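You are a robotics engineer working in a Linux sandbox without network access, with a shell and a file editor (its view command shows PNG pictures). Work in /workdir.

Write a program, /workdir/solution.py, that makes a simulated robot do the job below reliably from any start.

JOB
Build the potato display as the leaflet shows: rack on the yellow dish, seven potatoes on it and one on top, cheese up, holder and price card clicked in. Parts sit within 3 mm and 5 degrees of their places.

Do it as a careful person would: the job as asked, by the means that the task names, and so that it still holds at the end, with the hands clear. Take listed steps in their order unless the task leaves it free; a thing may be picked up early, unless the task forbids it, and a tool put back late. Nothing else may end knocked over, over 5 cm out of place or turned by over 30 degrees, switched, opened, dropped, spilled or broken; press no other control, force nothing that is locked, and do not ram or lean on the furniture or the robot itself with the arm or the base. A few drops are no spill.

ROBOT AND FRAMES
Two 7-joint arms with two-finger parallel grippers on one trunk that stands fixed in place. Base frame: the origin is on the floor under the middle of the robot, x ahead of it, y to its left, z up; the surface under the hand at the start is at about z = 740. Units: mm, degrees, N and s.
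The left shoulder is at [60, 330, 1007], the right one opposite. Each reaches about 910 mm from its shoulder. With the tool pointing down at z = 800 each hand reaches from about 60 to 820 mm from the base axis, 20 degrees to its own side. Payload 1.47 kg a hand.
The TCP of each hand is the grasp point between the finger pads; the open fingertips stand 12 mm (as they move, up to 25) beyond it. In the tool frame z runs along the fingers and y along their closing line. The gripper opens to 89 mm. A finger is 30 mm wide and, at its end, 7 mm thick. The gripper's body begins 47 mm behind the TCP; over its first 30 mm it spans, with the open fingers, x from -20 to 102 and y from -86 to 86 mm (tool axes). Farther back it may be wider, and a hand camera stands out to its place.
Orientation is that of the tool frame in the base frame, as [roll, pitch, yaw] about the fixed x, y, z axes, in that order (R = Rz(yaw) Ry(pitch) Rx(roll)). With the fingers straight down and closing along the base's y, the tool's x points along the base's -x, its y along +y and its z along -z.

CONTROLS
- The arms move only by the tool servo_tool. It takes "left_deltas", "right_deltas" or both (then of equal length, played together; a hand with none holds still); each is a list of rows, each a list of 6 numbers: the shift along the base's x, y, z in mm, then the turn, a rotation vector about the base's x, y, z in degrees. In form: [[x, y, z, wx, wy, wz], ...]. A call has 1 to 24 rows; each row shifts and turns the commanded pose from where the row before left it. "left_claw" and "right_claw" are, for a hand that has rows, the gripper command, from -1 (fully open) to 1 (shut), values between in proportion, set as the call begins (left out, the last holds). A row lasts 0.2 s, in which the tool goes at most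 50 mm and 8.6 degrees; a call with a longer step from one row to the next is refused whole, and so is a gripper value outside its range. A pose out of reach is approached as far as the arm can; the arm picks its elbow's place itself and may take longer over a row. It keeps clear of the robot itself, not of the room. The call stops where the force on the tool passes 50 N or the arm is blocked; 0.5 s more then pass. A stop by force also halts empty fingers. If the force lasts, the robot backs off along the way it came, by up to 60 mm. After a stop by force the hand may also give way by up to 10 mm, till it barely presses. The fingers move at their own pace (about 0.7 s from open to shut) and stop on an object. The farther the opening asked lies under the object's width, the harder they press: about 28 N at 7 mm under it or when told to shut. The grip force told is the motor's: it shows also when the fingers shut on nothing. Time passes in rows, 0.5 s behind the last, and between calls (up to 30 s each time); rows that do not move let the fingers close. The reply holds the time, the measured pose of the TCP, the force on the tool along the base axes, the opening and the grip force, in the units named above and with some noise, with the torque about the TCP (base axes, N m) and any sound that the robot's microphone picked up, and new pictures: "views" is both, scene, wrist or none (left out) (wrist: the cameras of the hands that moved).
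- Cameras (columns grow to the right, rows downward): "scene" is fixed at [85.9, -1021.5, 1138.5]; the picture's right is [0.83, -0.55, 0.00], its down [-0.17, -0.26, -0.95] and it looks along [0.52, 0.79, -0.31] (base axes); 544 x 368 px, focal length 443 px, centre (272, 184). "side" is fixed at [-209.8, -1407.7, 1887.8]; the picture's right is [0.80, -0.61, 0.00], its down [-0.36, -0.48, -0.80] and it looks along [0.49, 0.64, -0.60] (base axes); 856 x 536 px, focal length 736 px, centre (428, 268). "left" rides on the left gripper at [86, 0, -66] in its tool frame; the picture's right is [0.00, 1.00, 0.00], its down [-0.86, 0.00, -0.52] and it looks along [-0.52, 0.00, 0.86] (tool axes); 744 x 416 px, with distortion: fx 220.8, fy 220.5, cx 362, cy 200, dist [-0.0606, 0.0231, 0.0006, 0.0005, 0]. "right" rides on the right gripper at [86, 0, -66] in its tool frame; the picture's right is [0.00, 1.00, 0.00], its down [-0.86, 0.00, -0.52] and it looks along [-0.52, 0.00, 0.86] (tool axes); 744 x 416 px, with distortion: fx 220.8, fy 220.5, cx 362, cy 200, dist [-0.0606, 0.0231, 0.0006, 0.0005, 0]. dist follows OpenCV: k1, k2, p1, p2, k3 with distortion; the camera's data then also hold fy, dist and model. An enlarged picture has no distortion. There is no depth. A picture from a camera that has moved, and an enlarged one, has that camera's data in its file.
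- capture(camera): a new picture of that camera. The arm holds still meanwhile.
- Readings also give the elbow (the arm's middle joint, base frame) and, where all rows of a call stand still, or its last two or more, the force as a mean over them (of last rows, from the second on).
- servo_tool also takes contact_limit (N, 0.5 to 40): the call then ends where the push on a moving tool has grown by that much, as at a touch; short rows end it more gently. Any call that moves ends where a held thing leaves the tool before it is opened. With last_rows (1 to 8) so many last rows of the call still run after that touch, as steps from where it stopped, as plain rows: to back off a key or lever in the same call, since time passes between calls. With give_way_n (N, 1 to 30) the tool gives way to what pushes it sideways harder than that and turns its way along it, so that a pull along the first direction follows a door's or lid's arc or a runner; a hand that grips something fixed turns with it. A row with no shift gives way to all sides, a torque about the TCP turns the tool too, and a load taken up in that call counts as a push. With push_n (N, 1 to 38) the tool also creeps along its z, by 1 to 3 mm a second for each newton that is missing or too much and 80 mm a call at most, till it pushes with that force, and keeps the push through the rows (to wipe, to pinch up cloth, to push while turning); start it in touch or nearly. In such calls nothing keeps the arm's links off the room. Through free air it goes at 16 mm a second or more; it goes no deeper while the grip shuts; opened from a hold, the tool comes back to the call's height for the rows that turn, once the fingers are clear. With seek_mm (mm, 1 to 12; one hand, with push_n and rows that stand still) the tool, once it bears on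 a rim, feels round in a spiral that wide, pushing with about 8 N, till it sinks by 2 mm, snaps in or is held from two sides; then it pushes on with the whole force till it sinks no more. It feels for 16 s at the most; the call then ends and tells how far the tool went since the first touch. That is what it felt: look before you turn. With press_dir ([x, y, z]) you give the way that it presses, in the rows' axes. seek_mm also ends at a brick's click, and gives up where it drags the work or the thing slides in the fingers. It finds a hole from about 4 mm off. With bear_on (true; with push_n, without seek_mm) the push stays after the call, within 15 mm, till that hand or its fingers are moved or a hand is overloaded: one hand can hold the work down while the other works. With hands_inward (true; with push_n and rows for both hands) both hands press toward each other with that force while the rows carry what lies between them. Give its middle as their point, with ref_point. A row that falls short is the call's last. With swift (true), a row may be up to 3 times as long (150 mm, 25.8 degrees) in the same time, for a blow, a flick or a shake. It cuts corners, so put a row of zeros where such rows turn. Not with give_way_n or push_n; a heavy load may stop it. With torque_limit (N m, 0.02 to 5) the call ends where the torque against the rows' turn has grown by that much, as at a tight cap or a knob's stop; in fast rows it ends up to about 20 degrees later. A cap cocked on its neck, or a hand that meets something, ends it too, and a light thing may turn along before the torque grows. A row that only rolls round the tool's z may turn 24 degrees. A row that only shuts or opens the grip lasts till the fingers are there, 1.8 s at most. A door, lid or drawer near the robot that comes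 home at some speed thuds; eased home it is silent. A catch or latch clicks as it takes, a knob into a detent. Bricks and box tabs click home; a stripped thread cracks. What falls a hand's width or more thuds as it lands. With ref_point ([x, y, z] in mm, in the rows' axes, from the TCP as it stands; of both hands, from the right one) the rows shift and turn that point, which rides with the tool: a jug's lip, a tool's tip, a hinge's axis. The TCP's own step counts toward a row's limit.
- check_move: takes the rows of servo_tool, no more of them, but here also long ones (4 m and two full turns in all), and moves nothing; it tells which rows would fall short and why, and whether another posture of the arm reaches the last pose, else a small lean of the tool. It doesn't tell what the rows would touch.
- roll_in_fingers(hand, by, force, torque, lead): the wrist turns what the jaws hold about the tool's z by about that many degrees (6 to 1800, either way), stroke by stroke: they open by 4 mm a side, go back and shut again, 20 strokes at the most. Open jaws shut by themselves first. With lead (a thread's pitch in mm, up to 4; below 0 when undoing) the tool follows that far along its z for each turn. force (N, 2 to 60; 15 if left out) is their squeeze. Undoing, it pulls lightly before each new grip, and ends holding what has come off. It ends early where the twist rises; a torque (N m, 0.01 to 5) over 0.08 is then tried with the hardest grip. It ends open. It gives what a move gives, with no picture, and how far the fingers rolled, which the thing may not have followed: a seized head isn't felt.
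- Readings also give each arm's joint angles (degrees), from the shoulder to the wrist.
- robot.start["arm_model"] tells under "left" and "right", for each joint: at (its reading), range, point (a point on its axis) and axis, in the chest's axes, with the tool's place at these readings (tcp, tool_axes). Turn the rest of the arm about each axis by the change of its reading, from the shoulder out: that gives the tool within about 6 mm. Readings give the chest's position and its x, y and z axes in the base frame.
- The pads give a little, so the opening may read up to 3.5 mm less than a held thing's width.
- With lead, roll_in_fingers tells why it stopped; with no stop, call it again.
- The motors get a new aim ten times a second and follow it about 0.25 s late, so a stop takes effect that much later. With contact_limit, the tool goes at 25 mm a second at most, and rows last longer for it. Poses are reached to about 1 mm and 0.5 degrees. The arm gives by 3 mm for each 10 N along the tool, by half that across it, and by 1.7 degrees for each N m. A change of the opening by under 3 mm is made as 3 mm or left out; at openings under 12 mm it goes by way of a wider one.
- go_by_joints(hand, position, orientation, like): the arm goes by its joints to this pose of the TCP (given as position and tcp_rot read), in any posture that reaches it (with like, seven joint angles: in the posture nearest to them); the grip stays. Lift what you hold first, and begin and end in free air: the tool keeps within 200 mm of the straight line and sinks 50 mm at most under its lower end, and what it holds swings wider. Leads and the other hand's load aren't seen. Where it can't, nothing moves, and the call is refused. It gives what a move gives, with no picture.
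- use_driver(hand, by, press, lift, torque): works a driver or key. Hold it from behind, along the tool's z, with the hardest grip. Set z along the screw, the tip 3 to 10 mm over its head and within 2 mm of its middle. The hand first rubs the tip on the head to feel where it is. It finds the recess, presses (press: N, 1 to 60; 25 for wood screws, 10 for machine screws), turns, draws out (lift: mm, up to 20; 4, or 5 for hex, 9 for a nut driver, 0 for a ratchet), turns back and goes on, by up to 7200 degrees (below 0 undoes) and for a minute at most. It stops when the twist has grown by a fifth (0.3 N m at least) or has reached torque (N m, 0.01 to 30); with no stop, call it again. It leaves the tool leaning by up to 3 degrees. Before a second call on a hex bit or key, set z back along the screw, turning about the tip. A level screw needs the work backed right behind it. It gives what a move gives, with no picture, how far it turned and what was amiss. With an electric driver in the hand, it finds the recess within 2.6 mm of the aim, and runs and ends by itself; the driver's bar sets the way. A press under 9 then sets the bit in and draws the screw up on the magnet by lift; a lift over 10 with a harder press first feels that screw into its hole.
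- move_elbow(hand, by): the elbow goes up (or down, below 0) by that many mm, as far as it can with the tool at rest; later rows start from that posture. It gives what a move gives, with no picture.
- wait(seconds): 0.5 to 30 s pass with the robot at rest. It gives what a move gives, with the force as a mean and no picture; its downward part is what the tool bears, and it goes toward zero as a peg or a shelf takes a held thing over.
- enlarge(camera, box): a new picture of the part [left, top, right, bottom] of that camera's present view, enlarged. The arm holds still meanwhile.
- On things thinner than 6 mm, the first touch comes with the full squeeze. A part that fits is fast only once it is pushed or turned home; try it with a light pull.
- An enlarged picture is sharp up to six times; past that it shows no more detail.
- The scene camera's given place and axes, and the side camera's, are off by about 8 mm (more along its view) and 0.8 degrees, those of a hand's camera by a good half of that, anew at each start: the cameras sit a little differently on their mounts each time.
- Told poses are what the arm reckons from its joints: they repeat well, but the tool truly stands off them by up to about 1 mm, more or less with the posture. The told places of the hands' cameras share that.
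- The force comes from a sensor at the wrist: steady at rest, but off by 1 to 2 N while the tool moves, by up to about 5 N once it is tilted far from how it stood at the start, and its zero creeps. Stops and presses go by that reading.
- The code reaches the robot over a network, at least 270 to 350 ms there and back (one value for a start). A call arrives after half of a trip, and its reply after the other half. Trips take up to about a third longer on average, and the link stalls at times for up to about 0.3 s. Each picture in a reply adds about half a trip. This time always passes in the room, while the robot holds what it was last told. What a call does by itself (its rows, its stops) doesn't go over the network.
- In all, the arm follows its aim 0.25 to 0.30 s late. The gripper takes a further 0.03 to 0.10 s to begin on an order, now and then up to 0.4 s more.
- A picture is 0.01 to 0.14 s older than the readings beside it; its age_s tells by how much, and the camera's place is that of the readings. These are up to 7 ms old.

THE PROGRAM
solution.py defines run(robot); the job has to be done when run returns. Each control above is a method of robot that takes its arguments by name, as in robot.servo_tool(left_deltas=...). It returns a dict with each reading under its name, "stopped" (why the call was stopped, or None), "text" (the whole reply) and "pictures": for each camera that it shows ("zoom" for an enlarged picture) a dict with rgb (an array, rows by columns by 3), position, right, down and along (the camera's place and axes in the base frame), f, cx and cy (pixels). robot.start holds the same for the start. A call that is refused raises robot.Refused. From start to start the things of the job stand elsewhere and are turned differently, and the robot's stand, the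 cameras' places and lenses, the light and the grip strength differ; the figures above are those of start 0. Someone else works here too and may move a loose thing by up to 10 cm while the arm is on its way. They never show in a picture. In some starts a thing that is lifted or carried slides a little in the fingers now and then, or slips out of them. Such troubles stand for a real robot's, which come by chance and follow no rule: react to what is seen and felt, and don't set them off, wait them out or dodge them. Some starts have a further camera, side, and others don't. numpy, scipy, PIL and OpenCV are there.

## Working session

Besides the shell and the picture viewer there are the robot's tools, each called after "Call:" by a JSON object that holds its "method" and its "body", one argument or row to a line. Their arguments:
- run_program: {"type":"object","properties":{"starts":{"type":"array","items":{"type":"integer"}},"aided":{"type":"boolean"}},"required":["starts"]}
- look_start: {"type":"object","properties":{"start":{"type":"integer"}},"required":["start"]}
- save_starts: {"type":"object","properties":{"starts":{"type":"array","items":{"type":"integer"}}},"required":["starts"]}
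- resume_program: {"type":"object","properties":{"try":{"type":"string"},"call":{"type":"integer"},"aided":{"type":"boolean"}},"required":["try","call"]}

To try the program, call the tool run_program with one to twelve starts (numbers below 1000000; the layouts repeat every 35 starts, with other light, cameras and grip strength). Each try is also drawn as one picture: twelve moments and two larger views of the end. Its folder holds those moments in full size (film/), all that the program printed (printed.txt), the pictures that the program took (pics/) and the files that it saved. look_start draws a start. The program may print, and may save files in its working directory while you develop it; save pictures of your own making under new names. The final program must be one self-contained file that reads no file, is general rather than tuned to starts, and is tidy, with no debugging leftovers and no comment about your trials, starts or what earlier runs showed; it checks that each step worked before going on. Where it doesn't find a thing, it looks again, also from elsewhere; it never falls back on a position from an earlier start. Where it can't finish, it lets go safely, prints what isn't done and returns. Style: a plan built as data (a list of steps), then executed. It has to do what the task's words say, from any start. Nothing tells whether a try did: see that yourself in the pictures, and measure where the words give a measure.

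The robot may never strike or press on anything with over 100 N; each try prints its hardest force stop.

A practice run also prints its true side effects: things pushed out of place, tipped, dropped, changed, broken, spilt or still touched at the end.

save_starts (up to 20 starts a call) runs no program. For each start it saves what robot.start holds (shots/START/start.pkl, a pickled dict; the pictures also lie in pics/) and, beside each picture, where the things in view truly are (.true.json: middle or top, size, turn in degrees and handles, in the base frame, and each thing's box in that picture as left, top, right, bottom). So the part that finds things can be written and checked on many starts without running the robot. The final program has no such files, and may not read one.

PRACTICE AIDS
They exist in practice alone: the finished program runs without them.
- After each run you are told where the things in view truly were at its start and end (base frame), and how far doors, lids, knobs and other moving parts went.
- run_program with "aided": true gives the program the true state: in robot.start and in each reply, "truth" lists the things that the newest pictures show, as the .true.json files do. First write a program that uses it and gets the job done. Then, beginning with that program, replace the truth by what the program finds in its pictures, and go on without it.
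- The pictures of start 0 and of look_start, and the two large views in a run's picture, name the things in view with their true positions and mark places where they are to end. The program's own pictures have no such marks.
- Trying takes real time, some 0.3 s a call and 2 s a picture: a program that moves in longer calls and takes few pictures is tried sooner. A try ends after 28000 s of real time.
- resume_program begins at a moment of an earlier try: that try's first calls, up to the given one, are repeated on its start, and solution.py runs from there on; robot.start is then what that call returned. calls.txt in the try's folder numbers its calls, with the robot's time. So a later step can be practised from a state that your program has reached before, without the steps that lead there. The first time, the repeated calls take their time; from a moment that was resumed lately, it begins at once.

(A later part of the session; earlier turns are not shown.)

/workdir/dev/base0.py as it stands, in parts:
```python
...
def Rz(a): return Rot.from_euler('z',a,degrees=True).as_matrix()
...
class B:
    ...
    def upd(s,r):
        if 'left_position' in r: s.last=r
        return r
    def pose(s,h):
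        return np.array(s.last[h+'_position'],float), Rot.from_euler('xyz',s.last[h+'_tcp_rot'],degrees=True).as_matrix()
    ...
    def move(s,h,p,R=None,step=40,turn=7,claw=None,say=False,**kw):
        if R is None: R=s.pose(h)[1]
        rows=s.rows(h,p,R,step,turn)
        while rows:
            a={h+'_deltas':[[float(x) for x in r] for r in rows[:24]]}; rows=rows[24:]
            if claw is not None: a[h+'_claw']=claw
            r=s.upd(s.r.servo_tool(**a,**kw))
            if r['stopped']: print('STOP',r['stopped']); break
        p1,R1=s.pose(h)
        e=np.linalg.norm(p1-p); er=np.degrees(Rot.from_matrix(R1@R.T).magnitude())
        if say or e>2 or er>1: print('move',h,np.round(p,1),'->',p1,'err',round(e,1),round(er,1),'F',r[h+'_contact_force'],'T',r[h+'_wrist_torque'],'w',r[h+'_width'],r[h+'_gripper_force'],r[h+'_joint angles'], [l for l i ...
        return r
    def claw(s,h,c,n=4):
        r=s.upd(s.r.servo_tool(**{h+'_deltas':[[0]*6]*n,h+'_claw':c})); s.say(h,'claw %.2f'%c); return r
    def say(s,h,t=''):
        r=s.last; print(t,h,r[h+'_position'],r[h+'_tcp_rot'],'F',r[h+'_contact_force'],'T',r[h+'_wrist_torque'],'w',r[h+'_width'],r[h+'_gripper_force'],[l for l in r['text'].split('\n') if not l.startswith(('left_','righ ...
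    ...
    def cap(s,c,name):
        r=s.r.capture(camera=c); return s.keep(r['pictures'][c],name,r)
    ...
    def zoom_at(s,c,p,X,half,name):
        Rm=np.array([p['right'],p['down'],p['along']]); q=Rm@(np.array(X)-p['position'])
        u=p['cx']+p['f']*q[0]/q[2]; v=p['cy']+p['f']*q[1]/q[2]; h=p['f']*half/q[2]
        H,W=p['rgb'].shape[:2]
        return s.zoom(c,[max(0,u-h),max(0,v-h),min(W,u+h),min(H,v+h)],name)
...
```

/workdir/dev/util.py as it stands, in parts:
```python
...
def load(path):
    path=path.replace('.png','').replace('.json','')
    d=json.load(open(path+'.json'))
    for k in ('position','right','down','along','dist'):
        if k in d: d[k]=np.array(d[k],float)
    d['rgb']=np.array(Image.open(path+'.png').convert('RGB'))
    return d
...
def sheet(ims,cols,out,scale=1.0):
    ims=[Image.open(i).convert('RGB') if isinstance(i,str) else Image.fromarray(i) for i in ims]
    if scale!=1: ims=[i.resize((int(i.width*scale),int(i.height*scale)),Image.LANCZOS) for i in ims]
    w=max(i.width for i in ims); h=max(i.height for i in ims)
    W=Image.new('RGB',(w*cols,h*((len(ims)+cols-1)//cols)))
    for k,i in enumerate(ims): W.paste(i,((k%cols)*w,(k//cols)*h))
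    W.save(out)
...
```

Call:
{"method": "resume_program", "body": {
  "try": "004_start0",
  "call": 25,
  "aided": true
}}

```text
start 0: the program ran to its end; ended at 65 s after 20 calls; force stops 0; side effects: pd stem is still touched; picture: runs/005_start0/film.png
truly, at the start (base frame, mm): square yellow dish middle [575.0, -186.0, 776.0], turned -93.0 degrees; potato rack middle [471.0, -529.0, 765.0], turned -11.0 degrees; cheese potato middle [476.0, 61.0, 764.0], turned -179.0 degrees; cheese potato middle [479.0, 146.0, 764.0], turned 174.0 degrees; cheese potato middle [480.0, 229.0, 764.0], turned -1.0 degrees; cheese potato middle [574.0, 57.0, 764.0], turned 178.0 degrees; cheese potato middle [575.0, 140.0, 764.0], turned -6.0 degrees; cheese potato middle [580.0, 229.0, 764.0], turned -177.0 degrees; cheese potato middle [670.0, 50.0, 764.0], turned 2.0 degrees; cheese potato middle [675.0, 139.0, 764.0], turned 176.0 degrees; card holder middle [769.0, -467.0, 811.0], turned -55.0 degrees; cheese potato price card middle [836.0, -561.0, 781.0], turned -55.0 degrees; dark baking tray middle [576.0, 141.0, 746.0], turned -92.0 degrees; uncapped kale pouch middle [557.0, 400.0, 806.0], turned -87.0 degrees; uncapped kale pouch middle [627.0, 400.0, 806.0], turned -92.0 degrees; uncapped kale pouch middle [697.0, 400.0, 806.0], turned -89.0 degrees
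truly, at the end (base frame, mm): square yellow dish middle [575.0, -186.0, 776.0], turned -93.0 degrees; potato rack middle [577.0, -186.0, 820.0], turned -93.0 degrees; cheese potato middle [476.0, 61.0, 764.0], turned -179.0 degrees; cheese potato middle [479.0, 146.0, 764.0], turned 174.0 degrees; cheese potato middle [480.0, 229.0, 764.0], turned -1.0 degrees; cheese potato middle [574.0, 57.0, 764.0], turned 178.0 degrees; cheese potato middle [575.0, 140.0, 764.0], turned -6.0 degrees; cheese potato middle [580.0, 229.0, 764.0], turned -177.0 degrees; cheese potato middle [670.0, 50.0, 764.0], turned 2.0 degrees; cheese potato middle [675.0, 139.0, 764.0], turned 176.0 degrees; card holder middle [745.0, -484.0, 852.0], turned -55.0 degrees; cheese potato price card middle [815.0, -574.0, 781.0], turned -53.0 degrees; slotted block middle [781.0, -528.0, 754.0], turned -53.0 degrees; dark baking tray middle [576.0, 141.0, 746.0], turned -92.0 degrees; uncapped kale pouch middle [557.0, 400.0, 806.0], turned -87.0 degrees; pickle tub middle [672.0, -840.0, 750.0], turned -90.0 degrees
truly, parts that move: pizza box inner wall turns from 90 (shut) to 0 (open) degrees: 0 at the start, 0 to 0 on the way, 0 at the end; pizza box wall top turns from 90 (shut) to 0 (open) degrees: -0 at the start, -0 to -0 on the way, -0 at the end; pizza box left front ear turns from 90 (shut) to 0 (open) degrees: -0 at the start, -0 to -0 on the way, -0 at the end
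rn about the tool's z of: [280.0, -60.0]"]
   T square yellow dish [575.0, -186.0, 776.0] -93.0 0 [740.0, 811.0] [270.0, 270.0, 71.0]
   T potato rack [577.0, -186.0, 820.0] -93.0 0 [795.0, 845.0] [237.0, 235.0, 51.0]
   T card holder [762.0, -472.0, 812.0] -55.0 1 [746.0, 877.0] [97.0, 9.0, 131.0]
   T cheese potato price card [832.0, -563.0, 781.0] -53.0 0 [746.0, 816.0] [90.0, 2.0, 70.0]
   T slotted block [797.0, -517.0, 754.0] -53.0 0 [740.0, 768.0] [230.0, 44.0, 28.0]
move right [ 746.8 -482.5  832.1] -> [ 746.5 -482.3  832.2] err 0.4 0.1 F [0.4, 0.9, 0.6] T [-0.04, 0.0, -0.01] w 12.1 28.2 [8.2, 50.3, -40.7, 87.8, 91.0, 59.3, -108.8] ["right joints allow a turn about the tool's z of: [280.0, -60.0]"]
   T square yellow dish [575.0, -186.0, 776.0] -93.0 0 [740.0, 811.0] [270.0, 270.0, 71.0]
   T potato rack [577.0, -186.0, 820.0] -93.0 0 [795.0, 845.0] [237.0, 235.0, 51.0]
   T card holder [753.0, -478.0, 812.0] -55.0 1 [746.0, 877.0] [97.0, 9.0, 131.0]
   T cheese potato price card [825.0, -568.0, 781.0] -52.0 1 [746.0, 816.0] [90.0, 2.0, 70.0]
   T slotted block [789.0, -522.0, 754.0] -52.0 1 [740.0, 769.0] [230.0, 44.0, 28.0]
move right [ 738.6 -488.3  832.1] -> [ 737.9 -488.1  832. ] err 0.8 0.5 F [0.6, 1.1, 0.5] T [-0.01, 0.04, 0.01] w 12.1 27.7 [8.0, 49.2, -40.8, 89.7, 91.2, 59.4, -110.7] ["right joints allow a turn about the tool's z of: [280.0, -60.0]"]
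   T square yellow dish [575.0, -186.0, 776.0] -93.0 0 [740.0, 811.0] [270.0, 270.0, 71.0]
   T potato rack [577.0, -186.0, 820.0] -93.0 0 [795.0, 845.0] [237.0, 235.0, 51.0]
   T card holder [745.0, -484.0, 812.0] -55.0 1 [746.0, 878.0] [97.0, 9.0, 131.0]
   T cheese potato price card [815.0, -575.0, 781.0] -52.0 3 [746.0, 816.0] [90.0, 2.0, 70.0]
   T slotted block [781.0, -529.0, 754.0] -52.0 1 [740.0, 769.0] [230.0, 44.0, 28.0]
move right [ 737.9 -488.1  872. ] -> [ 738.3 -488.6  872.2] err 0.7 0.1 F [-0.3, 0.3, -0.1] T [-0.06, 0.0, -0.05] w 12.1 27.7 [8.9, 45.4, -42.5, 89.5, 86.8, 60.7, -106.2] ["right joints allow a turn about the tool's z of: [280.0, -70.0]"]
   T square yellow dish [575.0, -186.0, 776.0] -93.0 0 [740.0, 811.0] [270.0, 270.0, 71.0]
   T potato rack [577.0, -186.0, 820.0] -93.0 0 [795.0, 845.0] [237.0, 235.0, 51.0]
   T card holder [745.0, -484.0, 852.0] -55.0 1 [786.0, 918.0] [97.0, 9.0, 131.0]
   T cheese potato price card [815.0, -574.0, 781.0] -53.0 0 [746.0, 816.0] [90.0, 2.0, 70.0]
   T slotted block [781.0, -528.0, 754.0] -53.0 0 [740.0, 768.0] [230.0, 44.0, 28.0]
```

```bash
cd /workdir/dev; head -12 ../runs/005_start0/printed.txt | cut -c1-260; python3 -c "
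from util import *
d='../runs/005_start0/'
sheet([d+'a%d.png'%n for n in [0,1,2,4,5,6]],2,'../pics/a.png')
"; cat ../runs/005_start0/calls.txt | tail -5
```

```text
move right [ 600 -480  960] -> [ 600.5 -480.8  959.8] err 1.0 0.4 F [0.1, 0.0, 0.0] T [0.0, 0.03, 0.01] w 30.8 0.0 [38.3, 37.7, -71.3, 93.3, 36.2, 75.9, -73.7] ["right joints allow a turn about the tool's z of: [260.0, -110.0]"]
move right [ 722.7 -499.4  881.6] -> [ 723.3 -499.3  881.9] err 0.7 0.4 F [0.0, 0.3, 0.4] T [-0.04, 0.02, -0.04] w 44.0 0.1 [8.8, 43.3, -43.8, 91.7, 85.6, 62.3, -107.3] ["right joints allow a turn about the tool's z of: [280.0, -60.0]"]
move right [ 763.2 -471.1  832.1] -> [ 763.2 -471.9  831.5] err 1.0 0.2 F [0.1, 0.2, 0.4] T [-0.05, 0.03, -0.02] w 44.0 0.0 [8.6, 52.4, -40.6, 84.3, 91.2, 58.6, -106.3] ["right joints allow a turn about the tool's z of: [280.0, -70.0]"]
claw 1.00 right [763.0, -471.4, 831.6] [-179.9, -45.0, 34.8] F [0.0, 0.5, 0.2] T [-0.04, 0.01, -0.04] w 12.1 27.7 ["right joints allow a turn about the tool's z of: [280.0, -70.0]"]
   T square yellow dish [575.0, -186.0, 776.0] -93.0 0 [740.0, 811.0] [270.0, 270.0, 71.0]
   T potato rack [577.0, -186.0, 820.0] -93.0 0 [795.0, 845.0] [237.0, 235.0, 51.0]
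   T card holder [770.0, -467.0, 812.0] -55.0 1 [746.0, 877.0] [97.0, 9.0, 131.0]
   T cheese potato price card [836.0, -561.0, 781.0] -55.0 0 [746.0, 816.0] [90.0, 2.0, 70.0]
   T slotted block [803.0, -513.0, 754.0] -55.0 0 [740.0, 768.0] [230.0, 44.0, 28.0]
move right [ 755.  -476.8  832.1] -> [ 755.5 -476.3  831.9] err 0.7 0.1 F [0.5, 1.0, 0.2] T [-0.02, 0.01, -0.01] w 12.1 27.7 [8.5, 51.4, -40.6, 86.0, 91.2, 58.9, -107.5] ["right joints allow a turn about the tool's z of: [280.0, -60.0]"]
   T square yellow dish [575.0, -186.0, 776.0] -93.0 0 [740.0, 811.0] [270.0, 270.0, 71.0]
   T potato rack [577.0, -186.0, 820.0] -93.0 0 [795.0, 845.0] [237.0, 235.0, 51.0]
41 59.4 s capture
42 62.5 s servo_tool
43 62.9 s capture
44 63.6 s capture
45 64.4 s capture
```

View /workdir/pics/a.png

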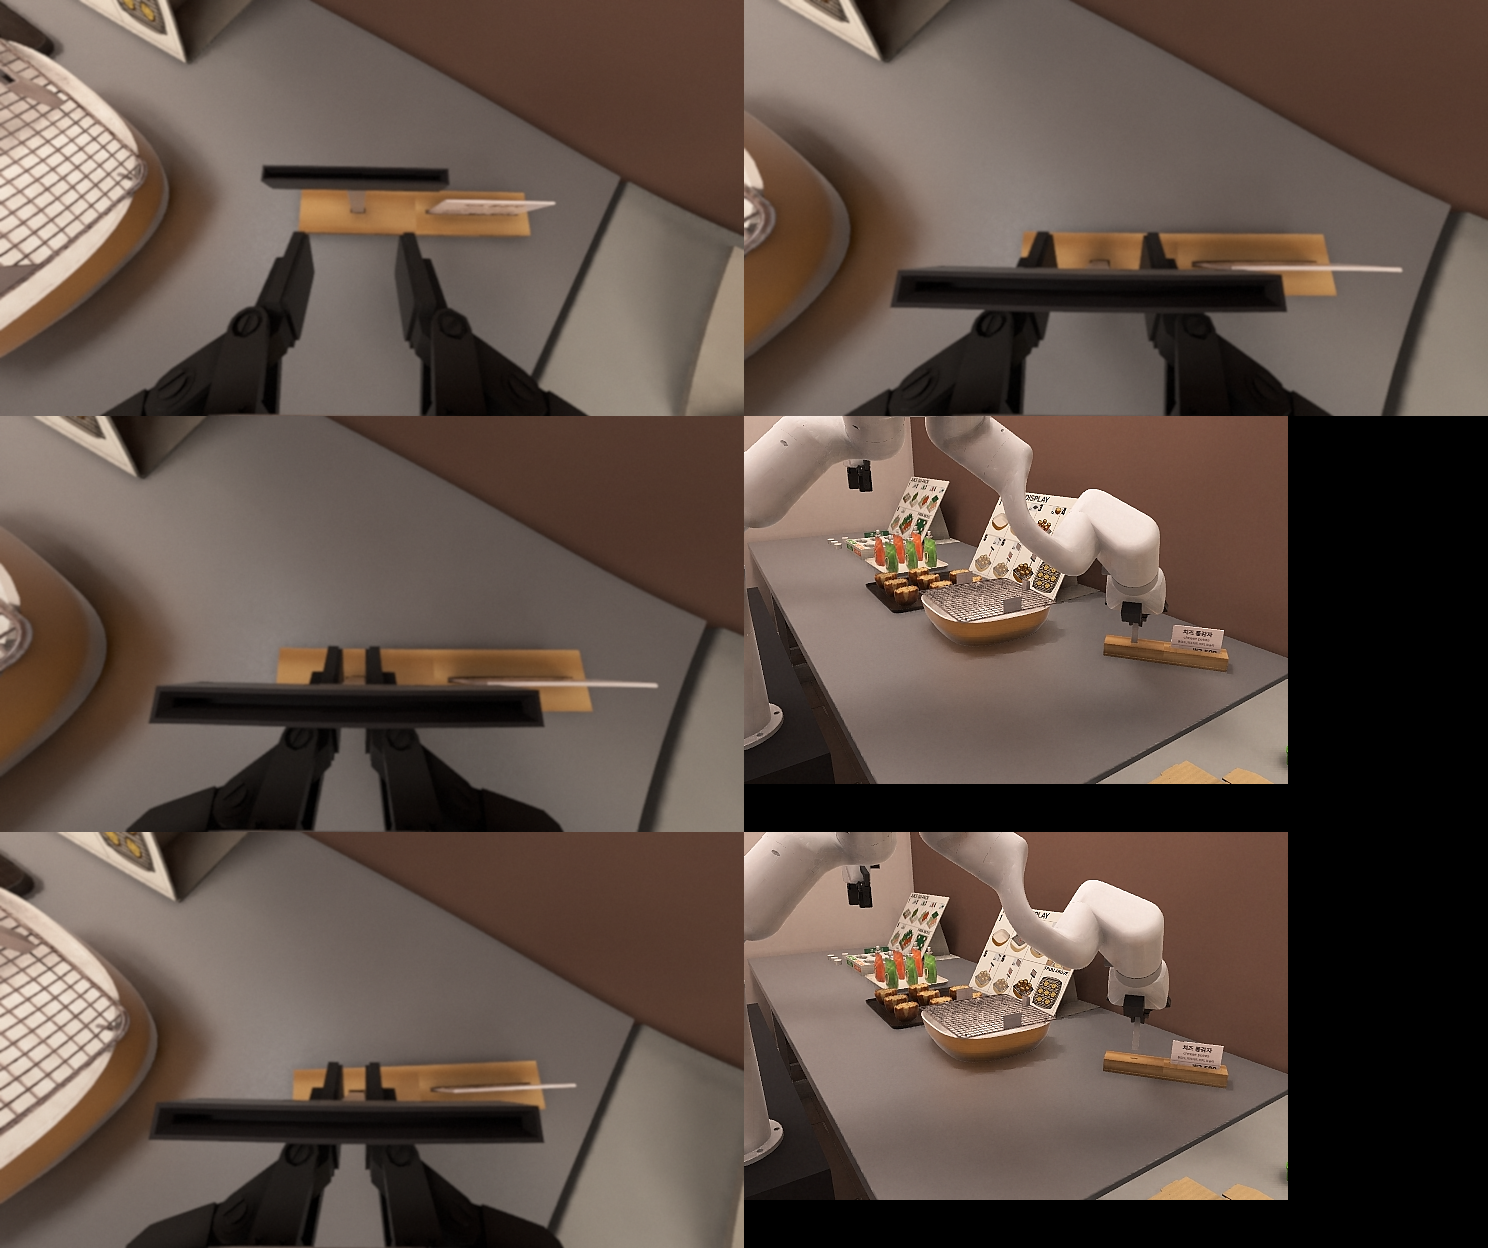

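```bash
cd /workdir/dev; cat > leaf.py <<'EOF'
from util import *
from scipy.optimize import least_squares
from scipy.ndimage import map_coordinates, gaussian_filter
d='../runs/003_start0/'
ps=[load(d+n) for n in ['leaf2','leaf3_0','leaf3_1','leaf3_2','leaf3_3']]
p1=load(d+'leaf1')
# rough: rack frame corners in leaf1 (image upside down). rack x to the right of the leaflet, y up
src=np.array([[1249-744,93],[1038-744,100],[1044-744,307],[1252-744,301]],float)
dst=np.array([[-117.5,-117.5],[117.5,-117.5],[117.5,117.5],[-117.5,117.5]])
n=(src-[p1['cx'],p1['cy']])/p1['f']
H=cv2.getPerspectiveTransform(dst.astype('f4'),n.astype('f4'))
S=5; E=145
def rect(H):
    xs=np.arange(-E*S,E*S+1)/S; X,Y=np.meshgrid(xs,-xs)
    q=np.stack([X,Y,np.ones_like(X)],-1)@H.T; q=q[...,:2]/q[...,2:]
    acc=np.zeros(X.shape+(3,)); w=np.zeros(X.shape)
    for p in ps:
        u=(q[...,0]*p['f']+p['cx']-0.5).astype('f4'); v=(q[...,1]*p['f']+p['cy']-0.5).astype('f4')
        m=(u>1)&(u<742)&(v>1)&(v<414)
        acc+=cv2.remap(p['rgb'],u,v,cv2.INTER_CUBIC)*m[...,None]; w+=m
    return (acc/np.maximum(w,1)[...,None]).astype('u1')
im=rect(H); Image.fromarray(im).save('../pics/a.png'); np.save('leafH0.npy',H)
for p in ps: print(p['f'],p['cx'],p['cy'])
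EOF
python3 leaf.py
```

```text
1188.4 372.1 211.2
1304.6 371.9 29.7
1302.8 371.9 387.1
1304.6 208.5 208.7
1304.6 532.6 208.7
```

View /workdir/pics/a.png

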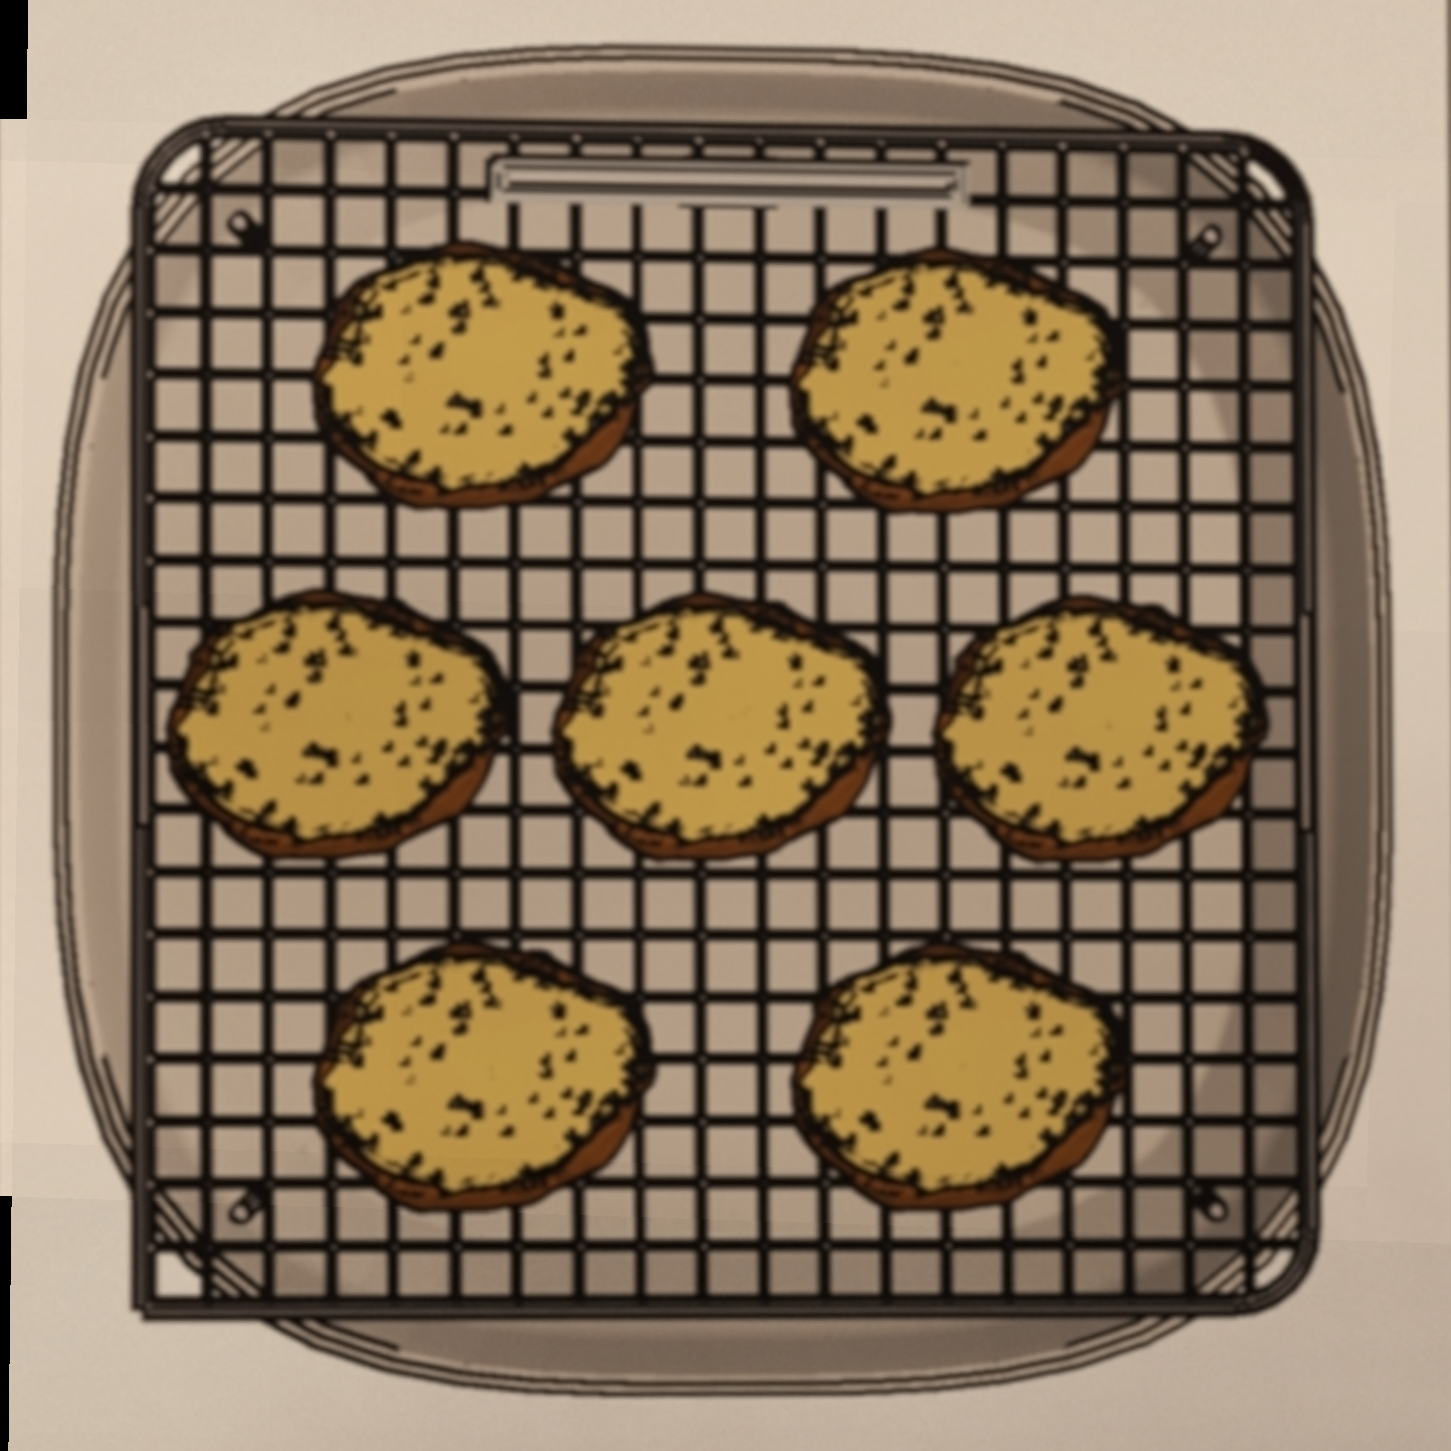

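```bash
cd /workdir/dev; cat >> leaf.py <<'EOF'
P=232/19
g=(np.arange(18)-8.5)*P
for it in range(4):
    im=rect(H); G=gaussian_filter(im.astype(float).mean(2),2.5)
    yel=(im[...,0].astype(int)-im[...,2]>70)
    yel=cv2.dilate(yel.astype('u1'),np.ones((71,71)))>0
    A=[];Bq=[]
    for x in g:
        for y in g:
            u=int(round((x+E)*S)); v=int(round((E-y)*S))
            if yel[v,u] or max(abs(x),abs(y))>100 : continue
            w=G[v-22:v+23,u-22:u+23]
            def cen(pr):
                i=np.argmin(pr[1:-1])+1; a,b,c=pr[i-1:i+2]; return i+0.5*(a-c)/(a-2*b+c)-22
            A.append((x,y)); Bq.append(((u+cen(w.mean(0)))/S-E, E-(v+cen(w.mean(1)))/S))
    A=np.array(A);Bq=np.array(Bq)
    M,inl=cv2.findHomography(A,Bq,cv2.RANSAC,0.4)
    r=cv2.perspectiveTransform(A[None],M)[0]-Bq
    print(len(A),inl.sum(),np.sqrt((r[inl[:,0]>0]**2).mean()))
    H=H@M
im=rect(H); Image.fromarray(im).save('leaf_rect.png')
G=im.astype('f4').mean(2)
def px(x,y): return int(round((x+E)*S)),int(round((E-y)*S))
u,v=px(0,0); T=G[v-85:v+85,u-115:u+115]
for x,y in [(-48,70),(48,70),(-77,0),(0,0),(77,0),(-48,-70),(48,-70)]:
    u,v=px(x,y); W=G[v-115:v+115,u-145:u+145]
    c=cv2.matchTemplate(W,T,cv2.TM_CCOEFF_NORMED); j,i=np.unravel_index(c.argmax(),c.shape)
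    di=0.5*(c[j,i-1]-c[j,i+1])/(c[j,i-1]-2*c[j,i]+c[j,i+1]); dj=0.5*(c[j-1,i]-c[j+1,i])/(c[j-1,i]-2*c[j,i]+c[j+1,i])
    print(x+(i+di-30)/S,y-(j+dj-30)/S,c.max())
import matplotlib
EOF
python3 leaf.py 2>&1 | tail -16; python3 -c "
from util import *
im=np.array(Image.open('leaf_rect.png')); S=5;E=145
G=im.astype(float).mean(2)
c=E*S
np.set_printoptions(linewidth=200)
from scipy.signal import find_peaks
for nm,pr in (('row y=0',G[c-3:c+4].mean(0)),('row y=-30',G[c+150-3:c+150+4].mean(0)),('col x=0',G[::-1,c-3:c+4].mean(1)),('col x=24',G[::-1,c+120-3:c+124].mean(1)),('row y=108',G[c-543:c-537].mean(0))):
    print(nm,np.round(find_peaks(-pr,prominence=8)[0]/S-E,1))
a=cv2.resize(im[c-200:c+200,c-200:c+200],None,fx=2.5,fy=2.5,interpolation=cv2.INTER_CUBIC)
for k in range(-40,41,10):
    cv2.line(a,(int(500+k*12.5),0),(int(500+k*12.5),1000),(0,0,255),1); cv2.line(a,(0,int(500+k*12.5)),(1000,int(500+k*12.5)),(0,0,255),1)
Image.fromarray(a).save('../pics/a.png')
"
```

```text
1304.6 532.6 208.7
84 84 0.07051857089228265
83 83 0.07694285338710692
83 83 0.07692062968266145
83 83 0.07691770435702551
-47.41189154237509 69.03488802909851 0.9942667
47.32888223528862 69.05261028409004 0.9934156
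-75.94615763425827 0.011011768132448196 0.9974052
0.0003808598732575774 0.00023232754319906234 0.9999995
76.02290817052126 -0.02394678145647049 0.99757135
-47.407219333946706 -69.02117656767368 0.9948503
47.36913333237171 -69.08471241593361 0.99189144
Traceback (most recent call last):
  File "/workdir/dev/leaf.py", line 53, in <module>
    import matplotlib
ModuleNotFoundError: No module named 'matplotlib'
row y=0 [-133.  -131.  -124.2 -117.4 -114.4 -110.  -102.4  -93.   -75.6  -65.   -48.   -43.2  -34.2  -26.4  -17.4   11.    28.    31.2   42.    49.6   58.6   87.   104.   107.4  114.4  117.6  123.6  131.2
  133. ]
row y=-30 [-132.6 -130.6 -122.4 -117.4 -113.4 -103.8  -92.   -79.8  -67.6  -55.4  -43.4  -31.   -18.6   -6.6    6.2   17.8   30.6   42.2   55.    66.6   79.    91.   103.4  114.2  117.8  123.6  130.8  132.8]
col x=0 [-133.  -131.  -123.2 -117.6 -114.2 -103.8  -91.4  -79.4  -67.   -55.   -42.6  -30.6  -27.   -23.4   13.    22.4   30.4   42.8   54.8   67.2   79.2   91.6  101.6  105.4  108.8  111.   114.4  117.6
  122.6  131.   133. ]
col x=24 [-133.  -130.8 -124.6 -123.  -117.6 -114.4 -104.   -91.4  -83.4  -63.8  -58.8  -51.4  -42.6  -30.6  -18.2   -9.4   -6.     3.2   14.4   18.2   30.4   42.8   47.4   54.8   74.4   79.4   86.6   91.6
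  105.4  108.8  111.   114.4  117.6  122.2  130.8  133. ]
row y=108 [-115.  -111.6 -103.4  -97.8  -91.6  -79.2  -67.2  -54.8  -47.8   45.2   55.    67.2   79.4   91.6   98.2  103.6  114.6]
```

View /workdir/pics/a.png

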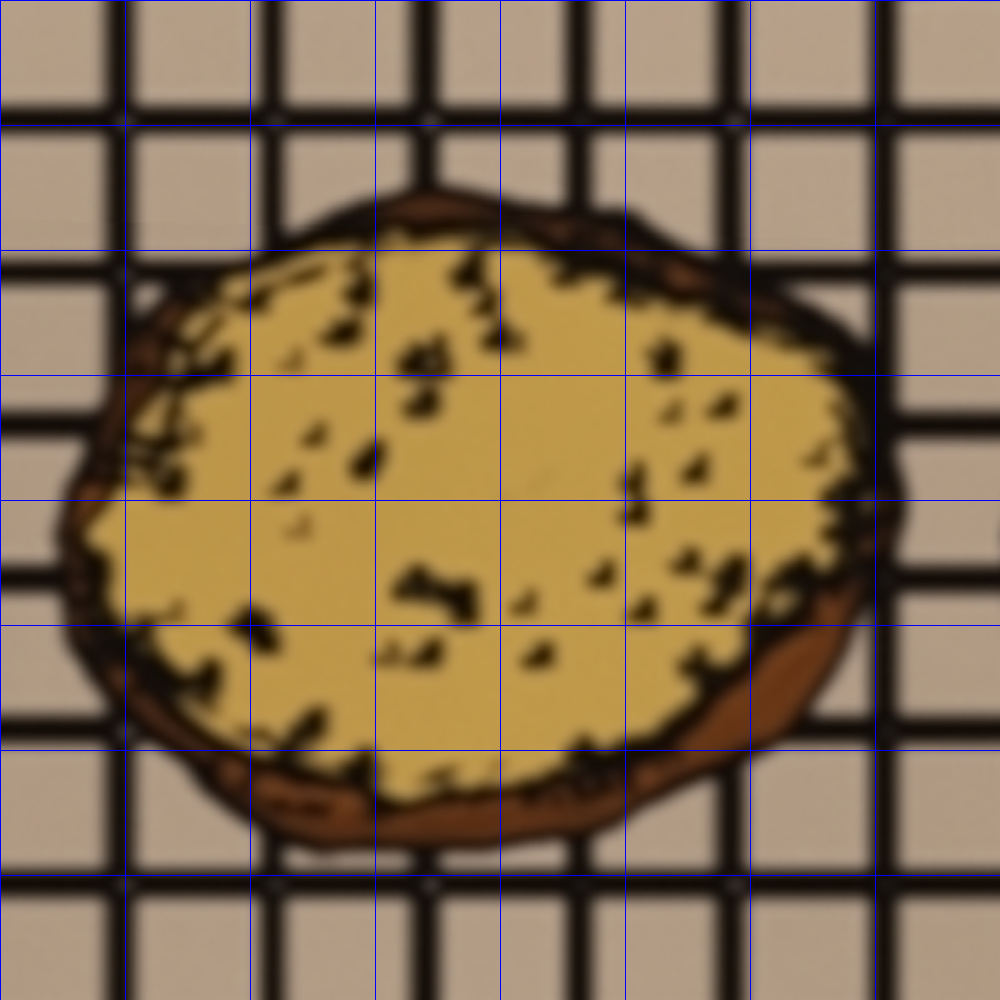

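```bash
cd /workdir/dev; cat >> base0.py <<'EOF'
def tool(psi,tilt=0,az=0):
    ax=np.array([-np.sin(np.radians(az)),np.cos(np.radians(az)),0])
    return Rot.from_rotvec(-tilt*ax,degrees=True).as_matrix()@Rz(psi)@np.diag([1.,-1,-1])
def eul(R): return [float(x) for x in Rot.from_matrix(R).as_euler('xyz',degrees=True)]
def tr(b,names=('potato rack','square yellow dish','card holder','slotted block','cheese potato price card'),cam='side'):
    r=b.r.capture(camera=cam)
    for t in r['truth']:
        if t['name'] in names: print('   T',t['name'],t['centre'],t['yaw'],t['tilt'],t['foot_top_z'])
    return r['truth']
EOF
sed -i 's/if not l.startswith((/if "joints allow" not in l and not l.startswith((/g' base0.py
cat > e4.py <<'EOF'
def run(robot):
    b=B(robot); h='right'
    b.upd(robot.wait(seconds=0.5))
    p,R=b.pose(h)
    b.move(h,p+[0,0,90],R)
    n=-3; N=Rz(n)@[1,0,0]; R=tool(n,45,n)
    s=np.array([683.9,-191.6,0])
    b.move(h,s-8.1*N+[0,0,86+850],R,step=25,say=True)
    b.move(h,s-8.1*N+[0,0,86+850],R,say=True)
    tr(b,('card holder',),'right'); b.cap(h,'a0')
    b.move('left',[560,0,930],tool(160,25,-60),say=True)
    p=b.cap('left','a1'); b.zoom_at('left',p,s+[0,0,850],40,'a2')
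    for k in range(16):
        p,_=b.pose(h)
        r=b.move(h,p+[0,0,-2.5],R,step=1.3); b.say(h,'down')
        if k in (3,5,15): b.zoom_at('left',b.cap('left','x'),s+[0,0,850],40,'a%d'%(k if k<9 else 4)); tr(b,('card holder','potato rack','square yellow dish'),'left')
        if r[h+'_contact_force'][2]>25: break
    tr(b,('card holder','potato rack','square yellow dish'),'left')
EOF
cat base0.py e4.py > ../solution.py
```

```text
(no output)
```

Call:
{"method": "resume_program", "body": {
  "try": "005_start0",
  "call": 45,
  "aided": true
}}

```text
start 0: the program ran to its end; ended at 106 s after 35 calls; force stops 0; side effects: pd stem is still touched; picture: runs/006_start0/film.png
truly, at the start (base frame, mm): square yellow dish middle [575.0, -186.0, 776.0], turned -93.0 degrees; potato rack middle [471.0, -529.0, 765.0], turned -11.0 degrees; cheese potato middle [476.0, 61.0, 764.0], turned -179.0 degrees; cheese potato middle [479.0, 146.0, 764.0], turned 174.0 degrees; cheese potato middle [480.0, 229.0, 764.0], turned -1.0 degrees; cheese potato middle [574.0, 57.0, 764.0], turned 178.0 degrees; cheese potato middle [575.0, 140.0, 764.0], turned -6.0 degrees; cheese potato middle [580.0, 229.0, 764.0], turned -177.0 degrees; cheese potato middle [670.0, 50.0, 764.0], turned 2.0 degrees; cheese potato middle [675.0, 139.0, 764.0], turned 176.0 degrees; card holder middle [769.0, -467.0, 811.0], turned -55.0 degrees; cheese potato price card middle [836.0, -561.0, 781.0], turned -55.0 degrees; dark baking tray middle [576.0, 141.0, 746.0], turned -92.0 degrees; uncapped kale pouch middle [557.0, 400.0, 806.0], turned -87.0 degrees; uncapped kale pouch middle [627.0, 400.0, 806.0], turned -92.0 degrees; uncapped kale pouch middle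 [697.0, 400.0, 806.0], turned -89.0 degrees
truly, at the end (base frame, mm): square yellow dish middle [575.0, -186.0, 776.0], turned -93.0 degrees; potato rack middle [577.0, -184.0, 820.0], turned -93.0 degrees; cheese potato middle [476.0, 61.0, 764.0], turned -179.0 degrees; cheese potato middle [479.0, 146.0, 764.0], turned 174.0 degrees; cheese potato middle [480.0, 229.0, 764.0], turned -1.0 degrees; cheese potato middle [574.0, 57.0, 764.0], turned 178.0 degrees; cheese potato middle [575.0, 140.0, 764.0], turned -6.0 degrees; cheese potato middle [580.0, 229.0, 764.0], turned -177.0 degrees; cheese potato middle [670.0, 50.0, 764.0], turned 2.0 degrees; cheese potato middle [675.0, 139.0, 764.0], turned 176.0 degrees; card holder middle [684.0, -189.0, 881.0], turned -93.0 degrees; cheese potato price card middle [815.0, -574.0, 781.0], turned -53.0 degrees; dark baking tray middle [576.0, 141.0, 746.0], turned -92.0 degrees; leaflet middle [883.0, 65.0, 873.0], turned -86.0 degrees; slotted block middle [781.0, -528.0, 754.0], turned -53.0 degrees; uncapped kale pouch middle [557.0, 400.0, 806.0], turned -87.0 degrees
truly, parts that move: pizza box inner wall turns from 90 (shut) to 0 (open) degrees: 0 at the start, 0 to 0 on the way, 0 at the end
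.1 27.2 []
down right [675.7, -188.6, 930.5] [179.7, -45.2, -3.1] F [-0.2, 0.4, 0.0] T [-0.04, 0.02, -0.04] w 12.1 27.7 []
down right [675.6, -188.7, 928.4] [180.0, -44.7, -2.8] F [-0.3, 0.5, 0.0] T [-0.07, 0.01, -0.06] w 12.1 27.7 []
down right [675.5, -188.7, 925.7] [-179.7, -45.3, -3.5] F [-0.5, 0.5, 0.2] T [-0.06, 0.01, -0.06] w 12.1 28.0 []
   T square yellow dish [575.0, -186.0, 776.0] -93.0 0 [740.0, 811.0]
   T potato rack [577.0, -186.0, 820.0] -93.0 0 [795.0, 845.0]
   T card holder [684.0, -189.0, 906.0] -93.0 1 [840.0, 971.0]
down right [675.6, -188.7, 923.4] [-180.0, -44.6, -2.7] F [-0.4, 0.5, 0.0] T [-0.06, -0.01, -0.06] w 12.1 27.6 []
down right [675.3, -188.7, 920.8] [-179.9, -45.3, -3.4] F [-0.6, 0.0, 0.5] T [-0.08, 0.03, -0.05] w 12.1 27.9 []
   T square yellow dish [575.0, -186.0, 776.0] -93.0 0 [740.0, 811.0]
   T potato rack [578.0, -185.0, 820.0] -93.0 0 [795.0, 845.0]
   T card holder [683.0, -189.0, 901.0] -93.0 1 [835.0, 966.0]
down right [675.6, -188.8, 918.0] [179.7, -44.7, -2.5] F [-0.1, 0.5, 0.1] T [-0.06, 0.02, -0.04] w 12.1 27.3 []
down right [675.4, -189.1, 915.9] [-179.7, -45.0, -3.5] F [-0.5, -0.2, 0.3] T [-0.07, 0.04, -0.04] w 12.1 28.6 []
down right [675.2, -188.6, 914.3] [-180.0, -45.3, -2.8] F [-0.2, 0.4, 0.7] T [-0.04, 0.01, -0.03] w 12.1 28.0 []
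down right [675.2, -188.5, 912.1] [180.0, -45.4, -2.9] F [-0.3, 0.3, 2.1] T [-0.06, -0.03, -0.04] w 12.1 27.8 []
down right [675.7, -188.4, 909.6] [179.7, -44.8, -2.7] F [0.3, 0.1, 2.2] T [-0.07, -0.06, -0.04] w 12.1 27.8 []
down right [675.9, -188.5, 907.8] [179.8, -44.8, -3.1] F [-0.4, -0.2, 3.9] T [-0.08, -0.03, -0.01] w 12.1 27.7 []
down right [675.2, -189.1, 906.8] [-179.5, -45.1, -3.7] F [-1.9, 0.6, 6.2] T [-0.02, 0.09, -0.01] w 12.1 28.0 []
down right [675.5, -188.9, 905.9] [-179.9, -45.0, -3.0] F [-2.6, 0.8, 8.4] T [0.0, 0.17, -0.02] w 12.1 28.3 []
down right [675.6, -188.7, 902.3] [-179.9, -45.0, -2.9] F [-1.2, 0.6, 6.0] T [-0.04, 0.06, -0.04] w 12.1 28.1 []
down right [675.8, -188.9, 901.3] [-179.9, -45.0, -2.9] F [-2.4, 0.9, 7.7] T [-0.12, 0.11, -0.03] w 12.1 27.6 ['heard: snap']
   T square yellow dish [575.0, -186.0, 776.0] -93.0 0 [740.0, 811.0]
   T potato rack [577.0, -184.0, 820.0] -93.0 0 [795.0, 845.0]
   T card holder [684.0, -189.0, 881.0] -93.0 1 [815.0, 946.0]
   T square yellow dish [575.0, -186.0, 776.0] -93.0 0 [740.0, 811.0]
   T potato rack [577.0, -184.0, 820.0] -93.0 0 [795.0, 845.0]
   T card holder [684.0, -189.0, 881.0] -93.0 1 [815.0, 946.0]
```

```bash
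cd /workdir/dev; head -8 ../runs/006_start0/printed.txt | cut -c1-260; python3 -c "
from util import *
d='../runs/006_start0/'
sheet([d+'a%d.png'%n for n in [0,1,2,3,5,4]],2,'../pics/a.png')
"; cat ../runs/006_start0/calls.txt | tail -5
```

```text
move right [ 675.8 -191.2  936. ] -> [ 675.9 -194.5  936.6] err 3.4 0.2 F [0.3, -0.4, 0.1] T [-0.01, 0.07, 0.01] w 12.1 27.9 [77.5, 36.0, -62.4, 117.5, 67.1, 8.1, -29.2] []
move right [ 675.8 -191.2  936. ] -> [ 675.4 -189.1  935.5] err 2.2 0.6 F [-0.2, 0.3, 0.1] T [-0.04, 0.02, -0.04] w 12.1 28.0 [77.0, 35.6, -60.9, 117.4, 68.2, 6.7, -30.1] []
   T card holder [684.0, -189.0, 915.0] -93.0 1 [849.0, 981.0]
move left [560   0 930] -> [5.603e+02 3.000e-01 9.302e+02] err 0.5 0.2 F [0.2, -0.1, -0.2] T [0.02, 0.04, 0.01] w 88.7 0.1 [-1.3, 16.1, 33.9, 114.8, 6.6, 29.9, -175.3] []
down right [675.3, -189.3, 932.5] [-180.0, -44.7, -2.8] F [-0.3, 0.5, 0.1] T [-0.06, 0.02, -0.06] w 12.1 27.2 []
down right [675.7, -188.6, 930.5] [179.7, -45.2, -3.1] F [-0.2, 0.4, 0.0] T [-0.04, 0.02, -0.04] w 12.1 27.7 []
down right [675.6, -188.7, 928.4] [180.0, -44.7, -2.8] F [-0.3, 0.5, 0.0] T [-0.07, 0.01, -0.06] w 12.1 27.7 []
down right [675.5, -188.7, 925.7] [-179.7, -45.3, -3.5] F [-0.5, 0.5, 0.2] T [-0.06, 0.01, -0.06] w 12.1 28.0 []
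76 103.8 s servo_tool
77 104.1 s capture
78 104.8 s enlarge
79 105.5 s capture
80 106.1 s capture
```

View /workdir/pics/a.png

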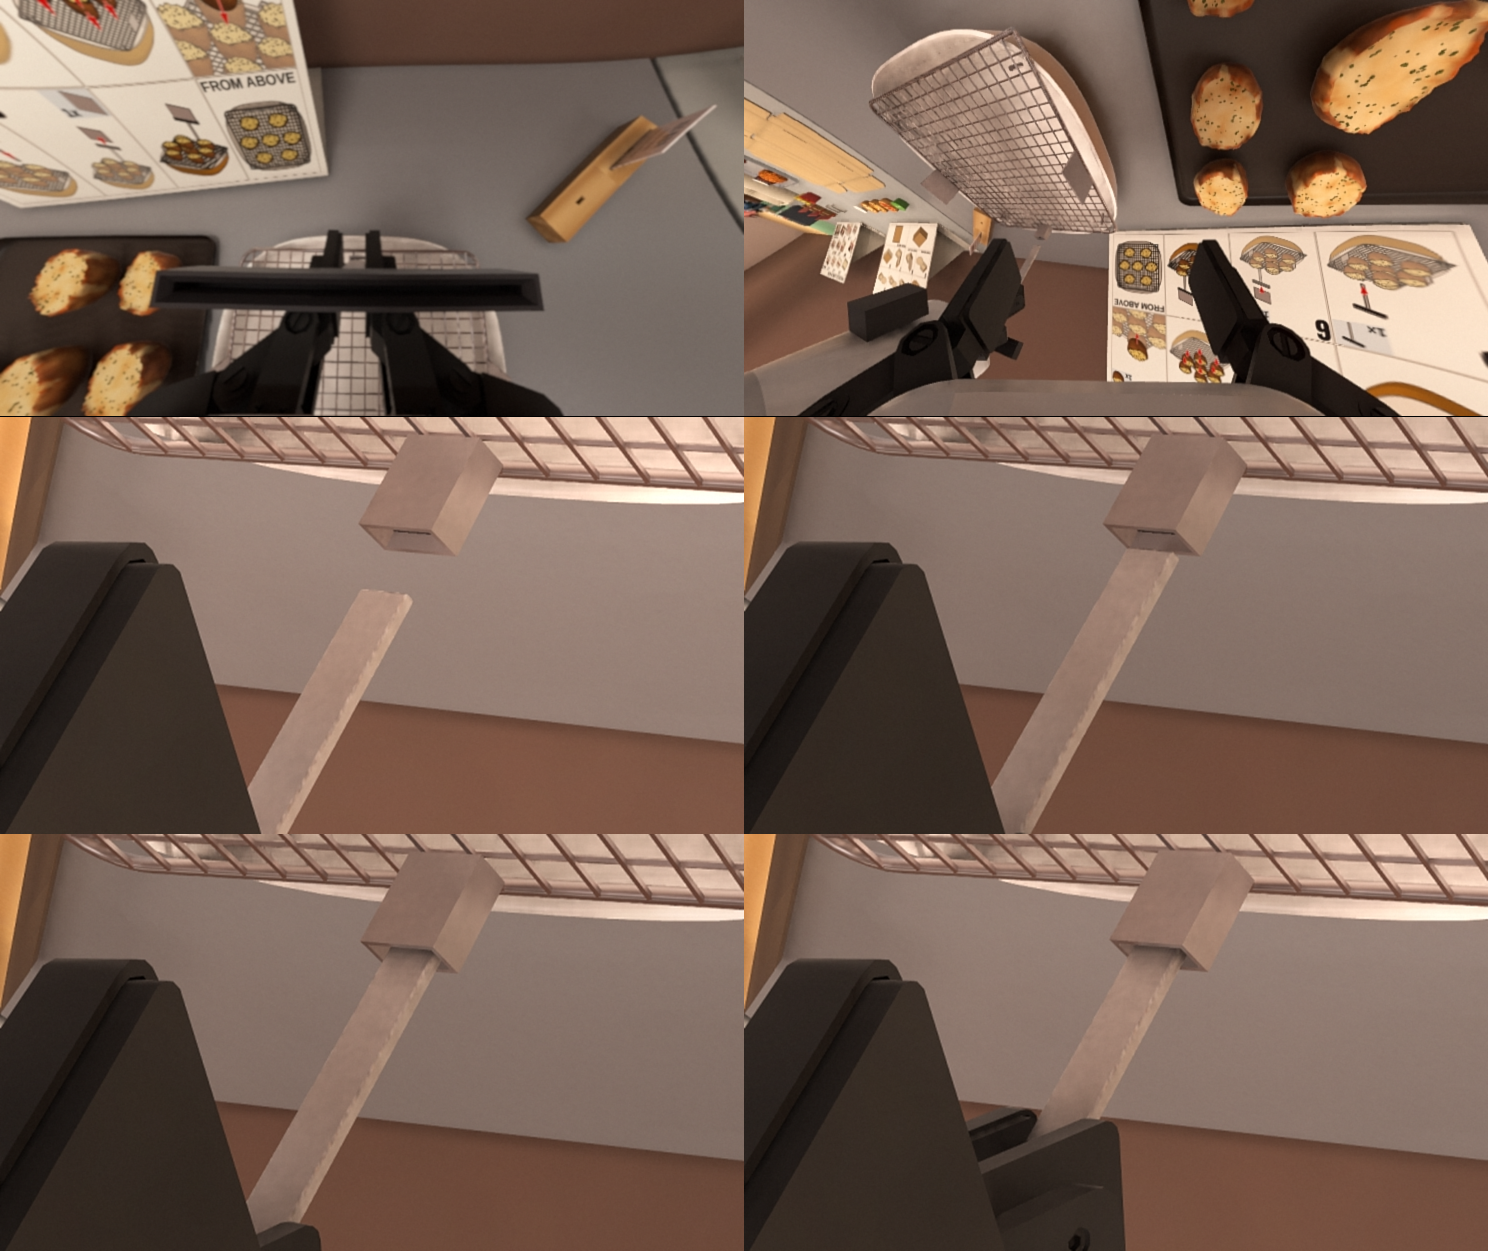

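```bash
cd /workdir/dev; cat > e5.py <<'EOF'
def run(robot):
    b=B(robot); h='right'
    b.upd(robot.wait(seconds=0.5))
    b.claw(h,0.3)
    p,R=b.pose(h)
    b.move(h,p-60*R[:,2],R)
    tr(b,('card holder','potato rack'),'left')
    # block by its width
    yaw=-53; c=np.array([781.,-528,754]); U=Rz(yaw)@[1,0,0]
    g=c-70*U+[0,0,10]
    R=tool(yaw+180,20,yaw)
    b.move(h,[620,-400,950],tool(60))
    b.move(h,g+[0,0,100],R,claw=-0.7,say=True)
    b.move(h,g,R,step=20,say=True)
    b.claw(h,1); b.cap(h,'a0')
    b.move(h,g+[0,0,10],R,step=5,say=True); tr(b,('slotted block',),'side')
    yaw=-90; c=np.array([640.,-520,754]); U=Rz(yaw)@[1,0,0]; g=c-70*U+[0,0,10]
    R=tool(yaw+180,20,yaw)
    b.move(h,g+[0,0,10],R,step=20,say=True)
    b.move(h,g,R,step=5,say=True)
    b.claw(h,-0.7)
    b.move(h,g+[0,0,120],R,say=True)
    T=tr(b,('slotted block','cheese potato price card'),'side')
    k=[t for t in T if 'price' in t['name']][0]; yaw=k['yaw']
    R=tool(yaw+180,25,yaw+180); g=np.array(k['centre'])+[0,0,38]
    b.move(h,g+[0,0,70],R,claw=0.5,say=True)
    b.move(h,g,R,step=15,say=True); b.cap(h,'a1')
    b.claw(h,1); b.cap(h,'a2')
    b.move(h,g+[0,0,50],R,step=10,say=True)
    b.move(h,[640,-500,1070],R,say=True)
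    R=tool(87,25,87); g=np.array([684,-189,946+73+8.])
    b.move(h,g+[0,0,30],R,say=True)
    b.move(h,g,R,step=10,say=True)
    b.move('left',[520,-20,990],tool(160,35,-40),say=True)
    tr(b,('card holder','cheese potato price card'),'left')
    p=b.cap('left','a3'); b.zoom_at('left',p,[684,-189,960],60,'a4'); b.cap(h,'a5')
    for k in range(16):
        p,_=b.pose(h)
        r=b.move(h,[g[0],g[1],p[2]-2.5],R,step=1.3); b.say(h,'down')
        if r[h+'_contact_force'][2]>25 or 'snap' in r['text']: break
    tr(b,('card holder','potato rack','square yellow dish','cheese potato price card'),'left')
    p=b.cap('left','x'); b.zoom_at('left',p,[684,-189,960],60,'a6')
    b.claw(h,0.3); b.move(h,b.pose(h)[0]-50*R[:,2],R)
    tr(b,('card holder','potato rack','square yellow dish','cheese potato price card'),'left')
    b.cap('scene','a7')
EOF
cat base0.py e5.py > ../solution.py
```

```text
(no output)
```

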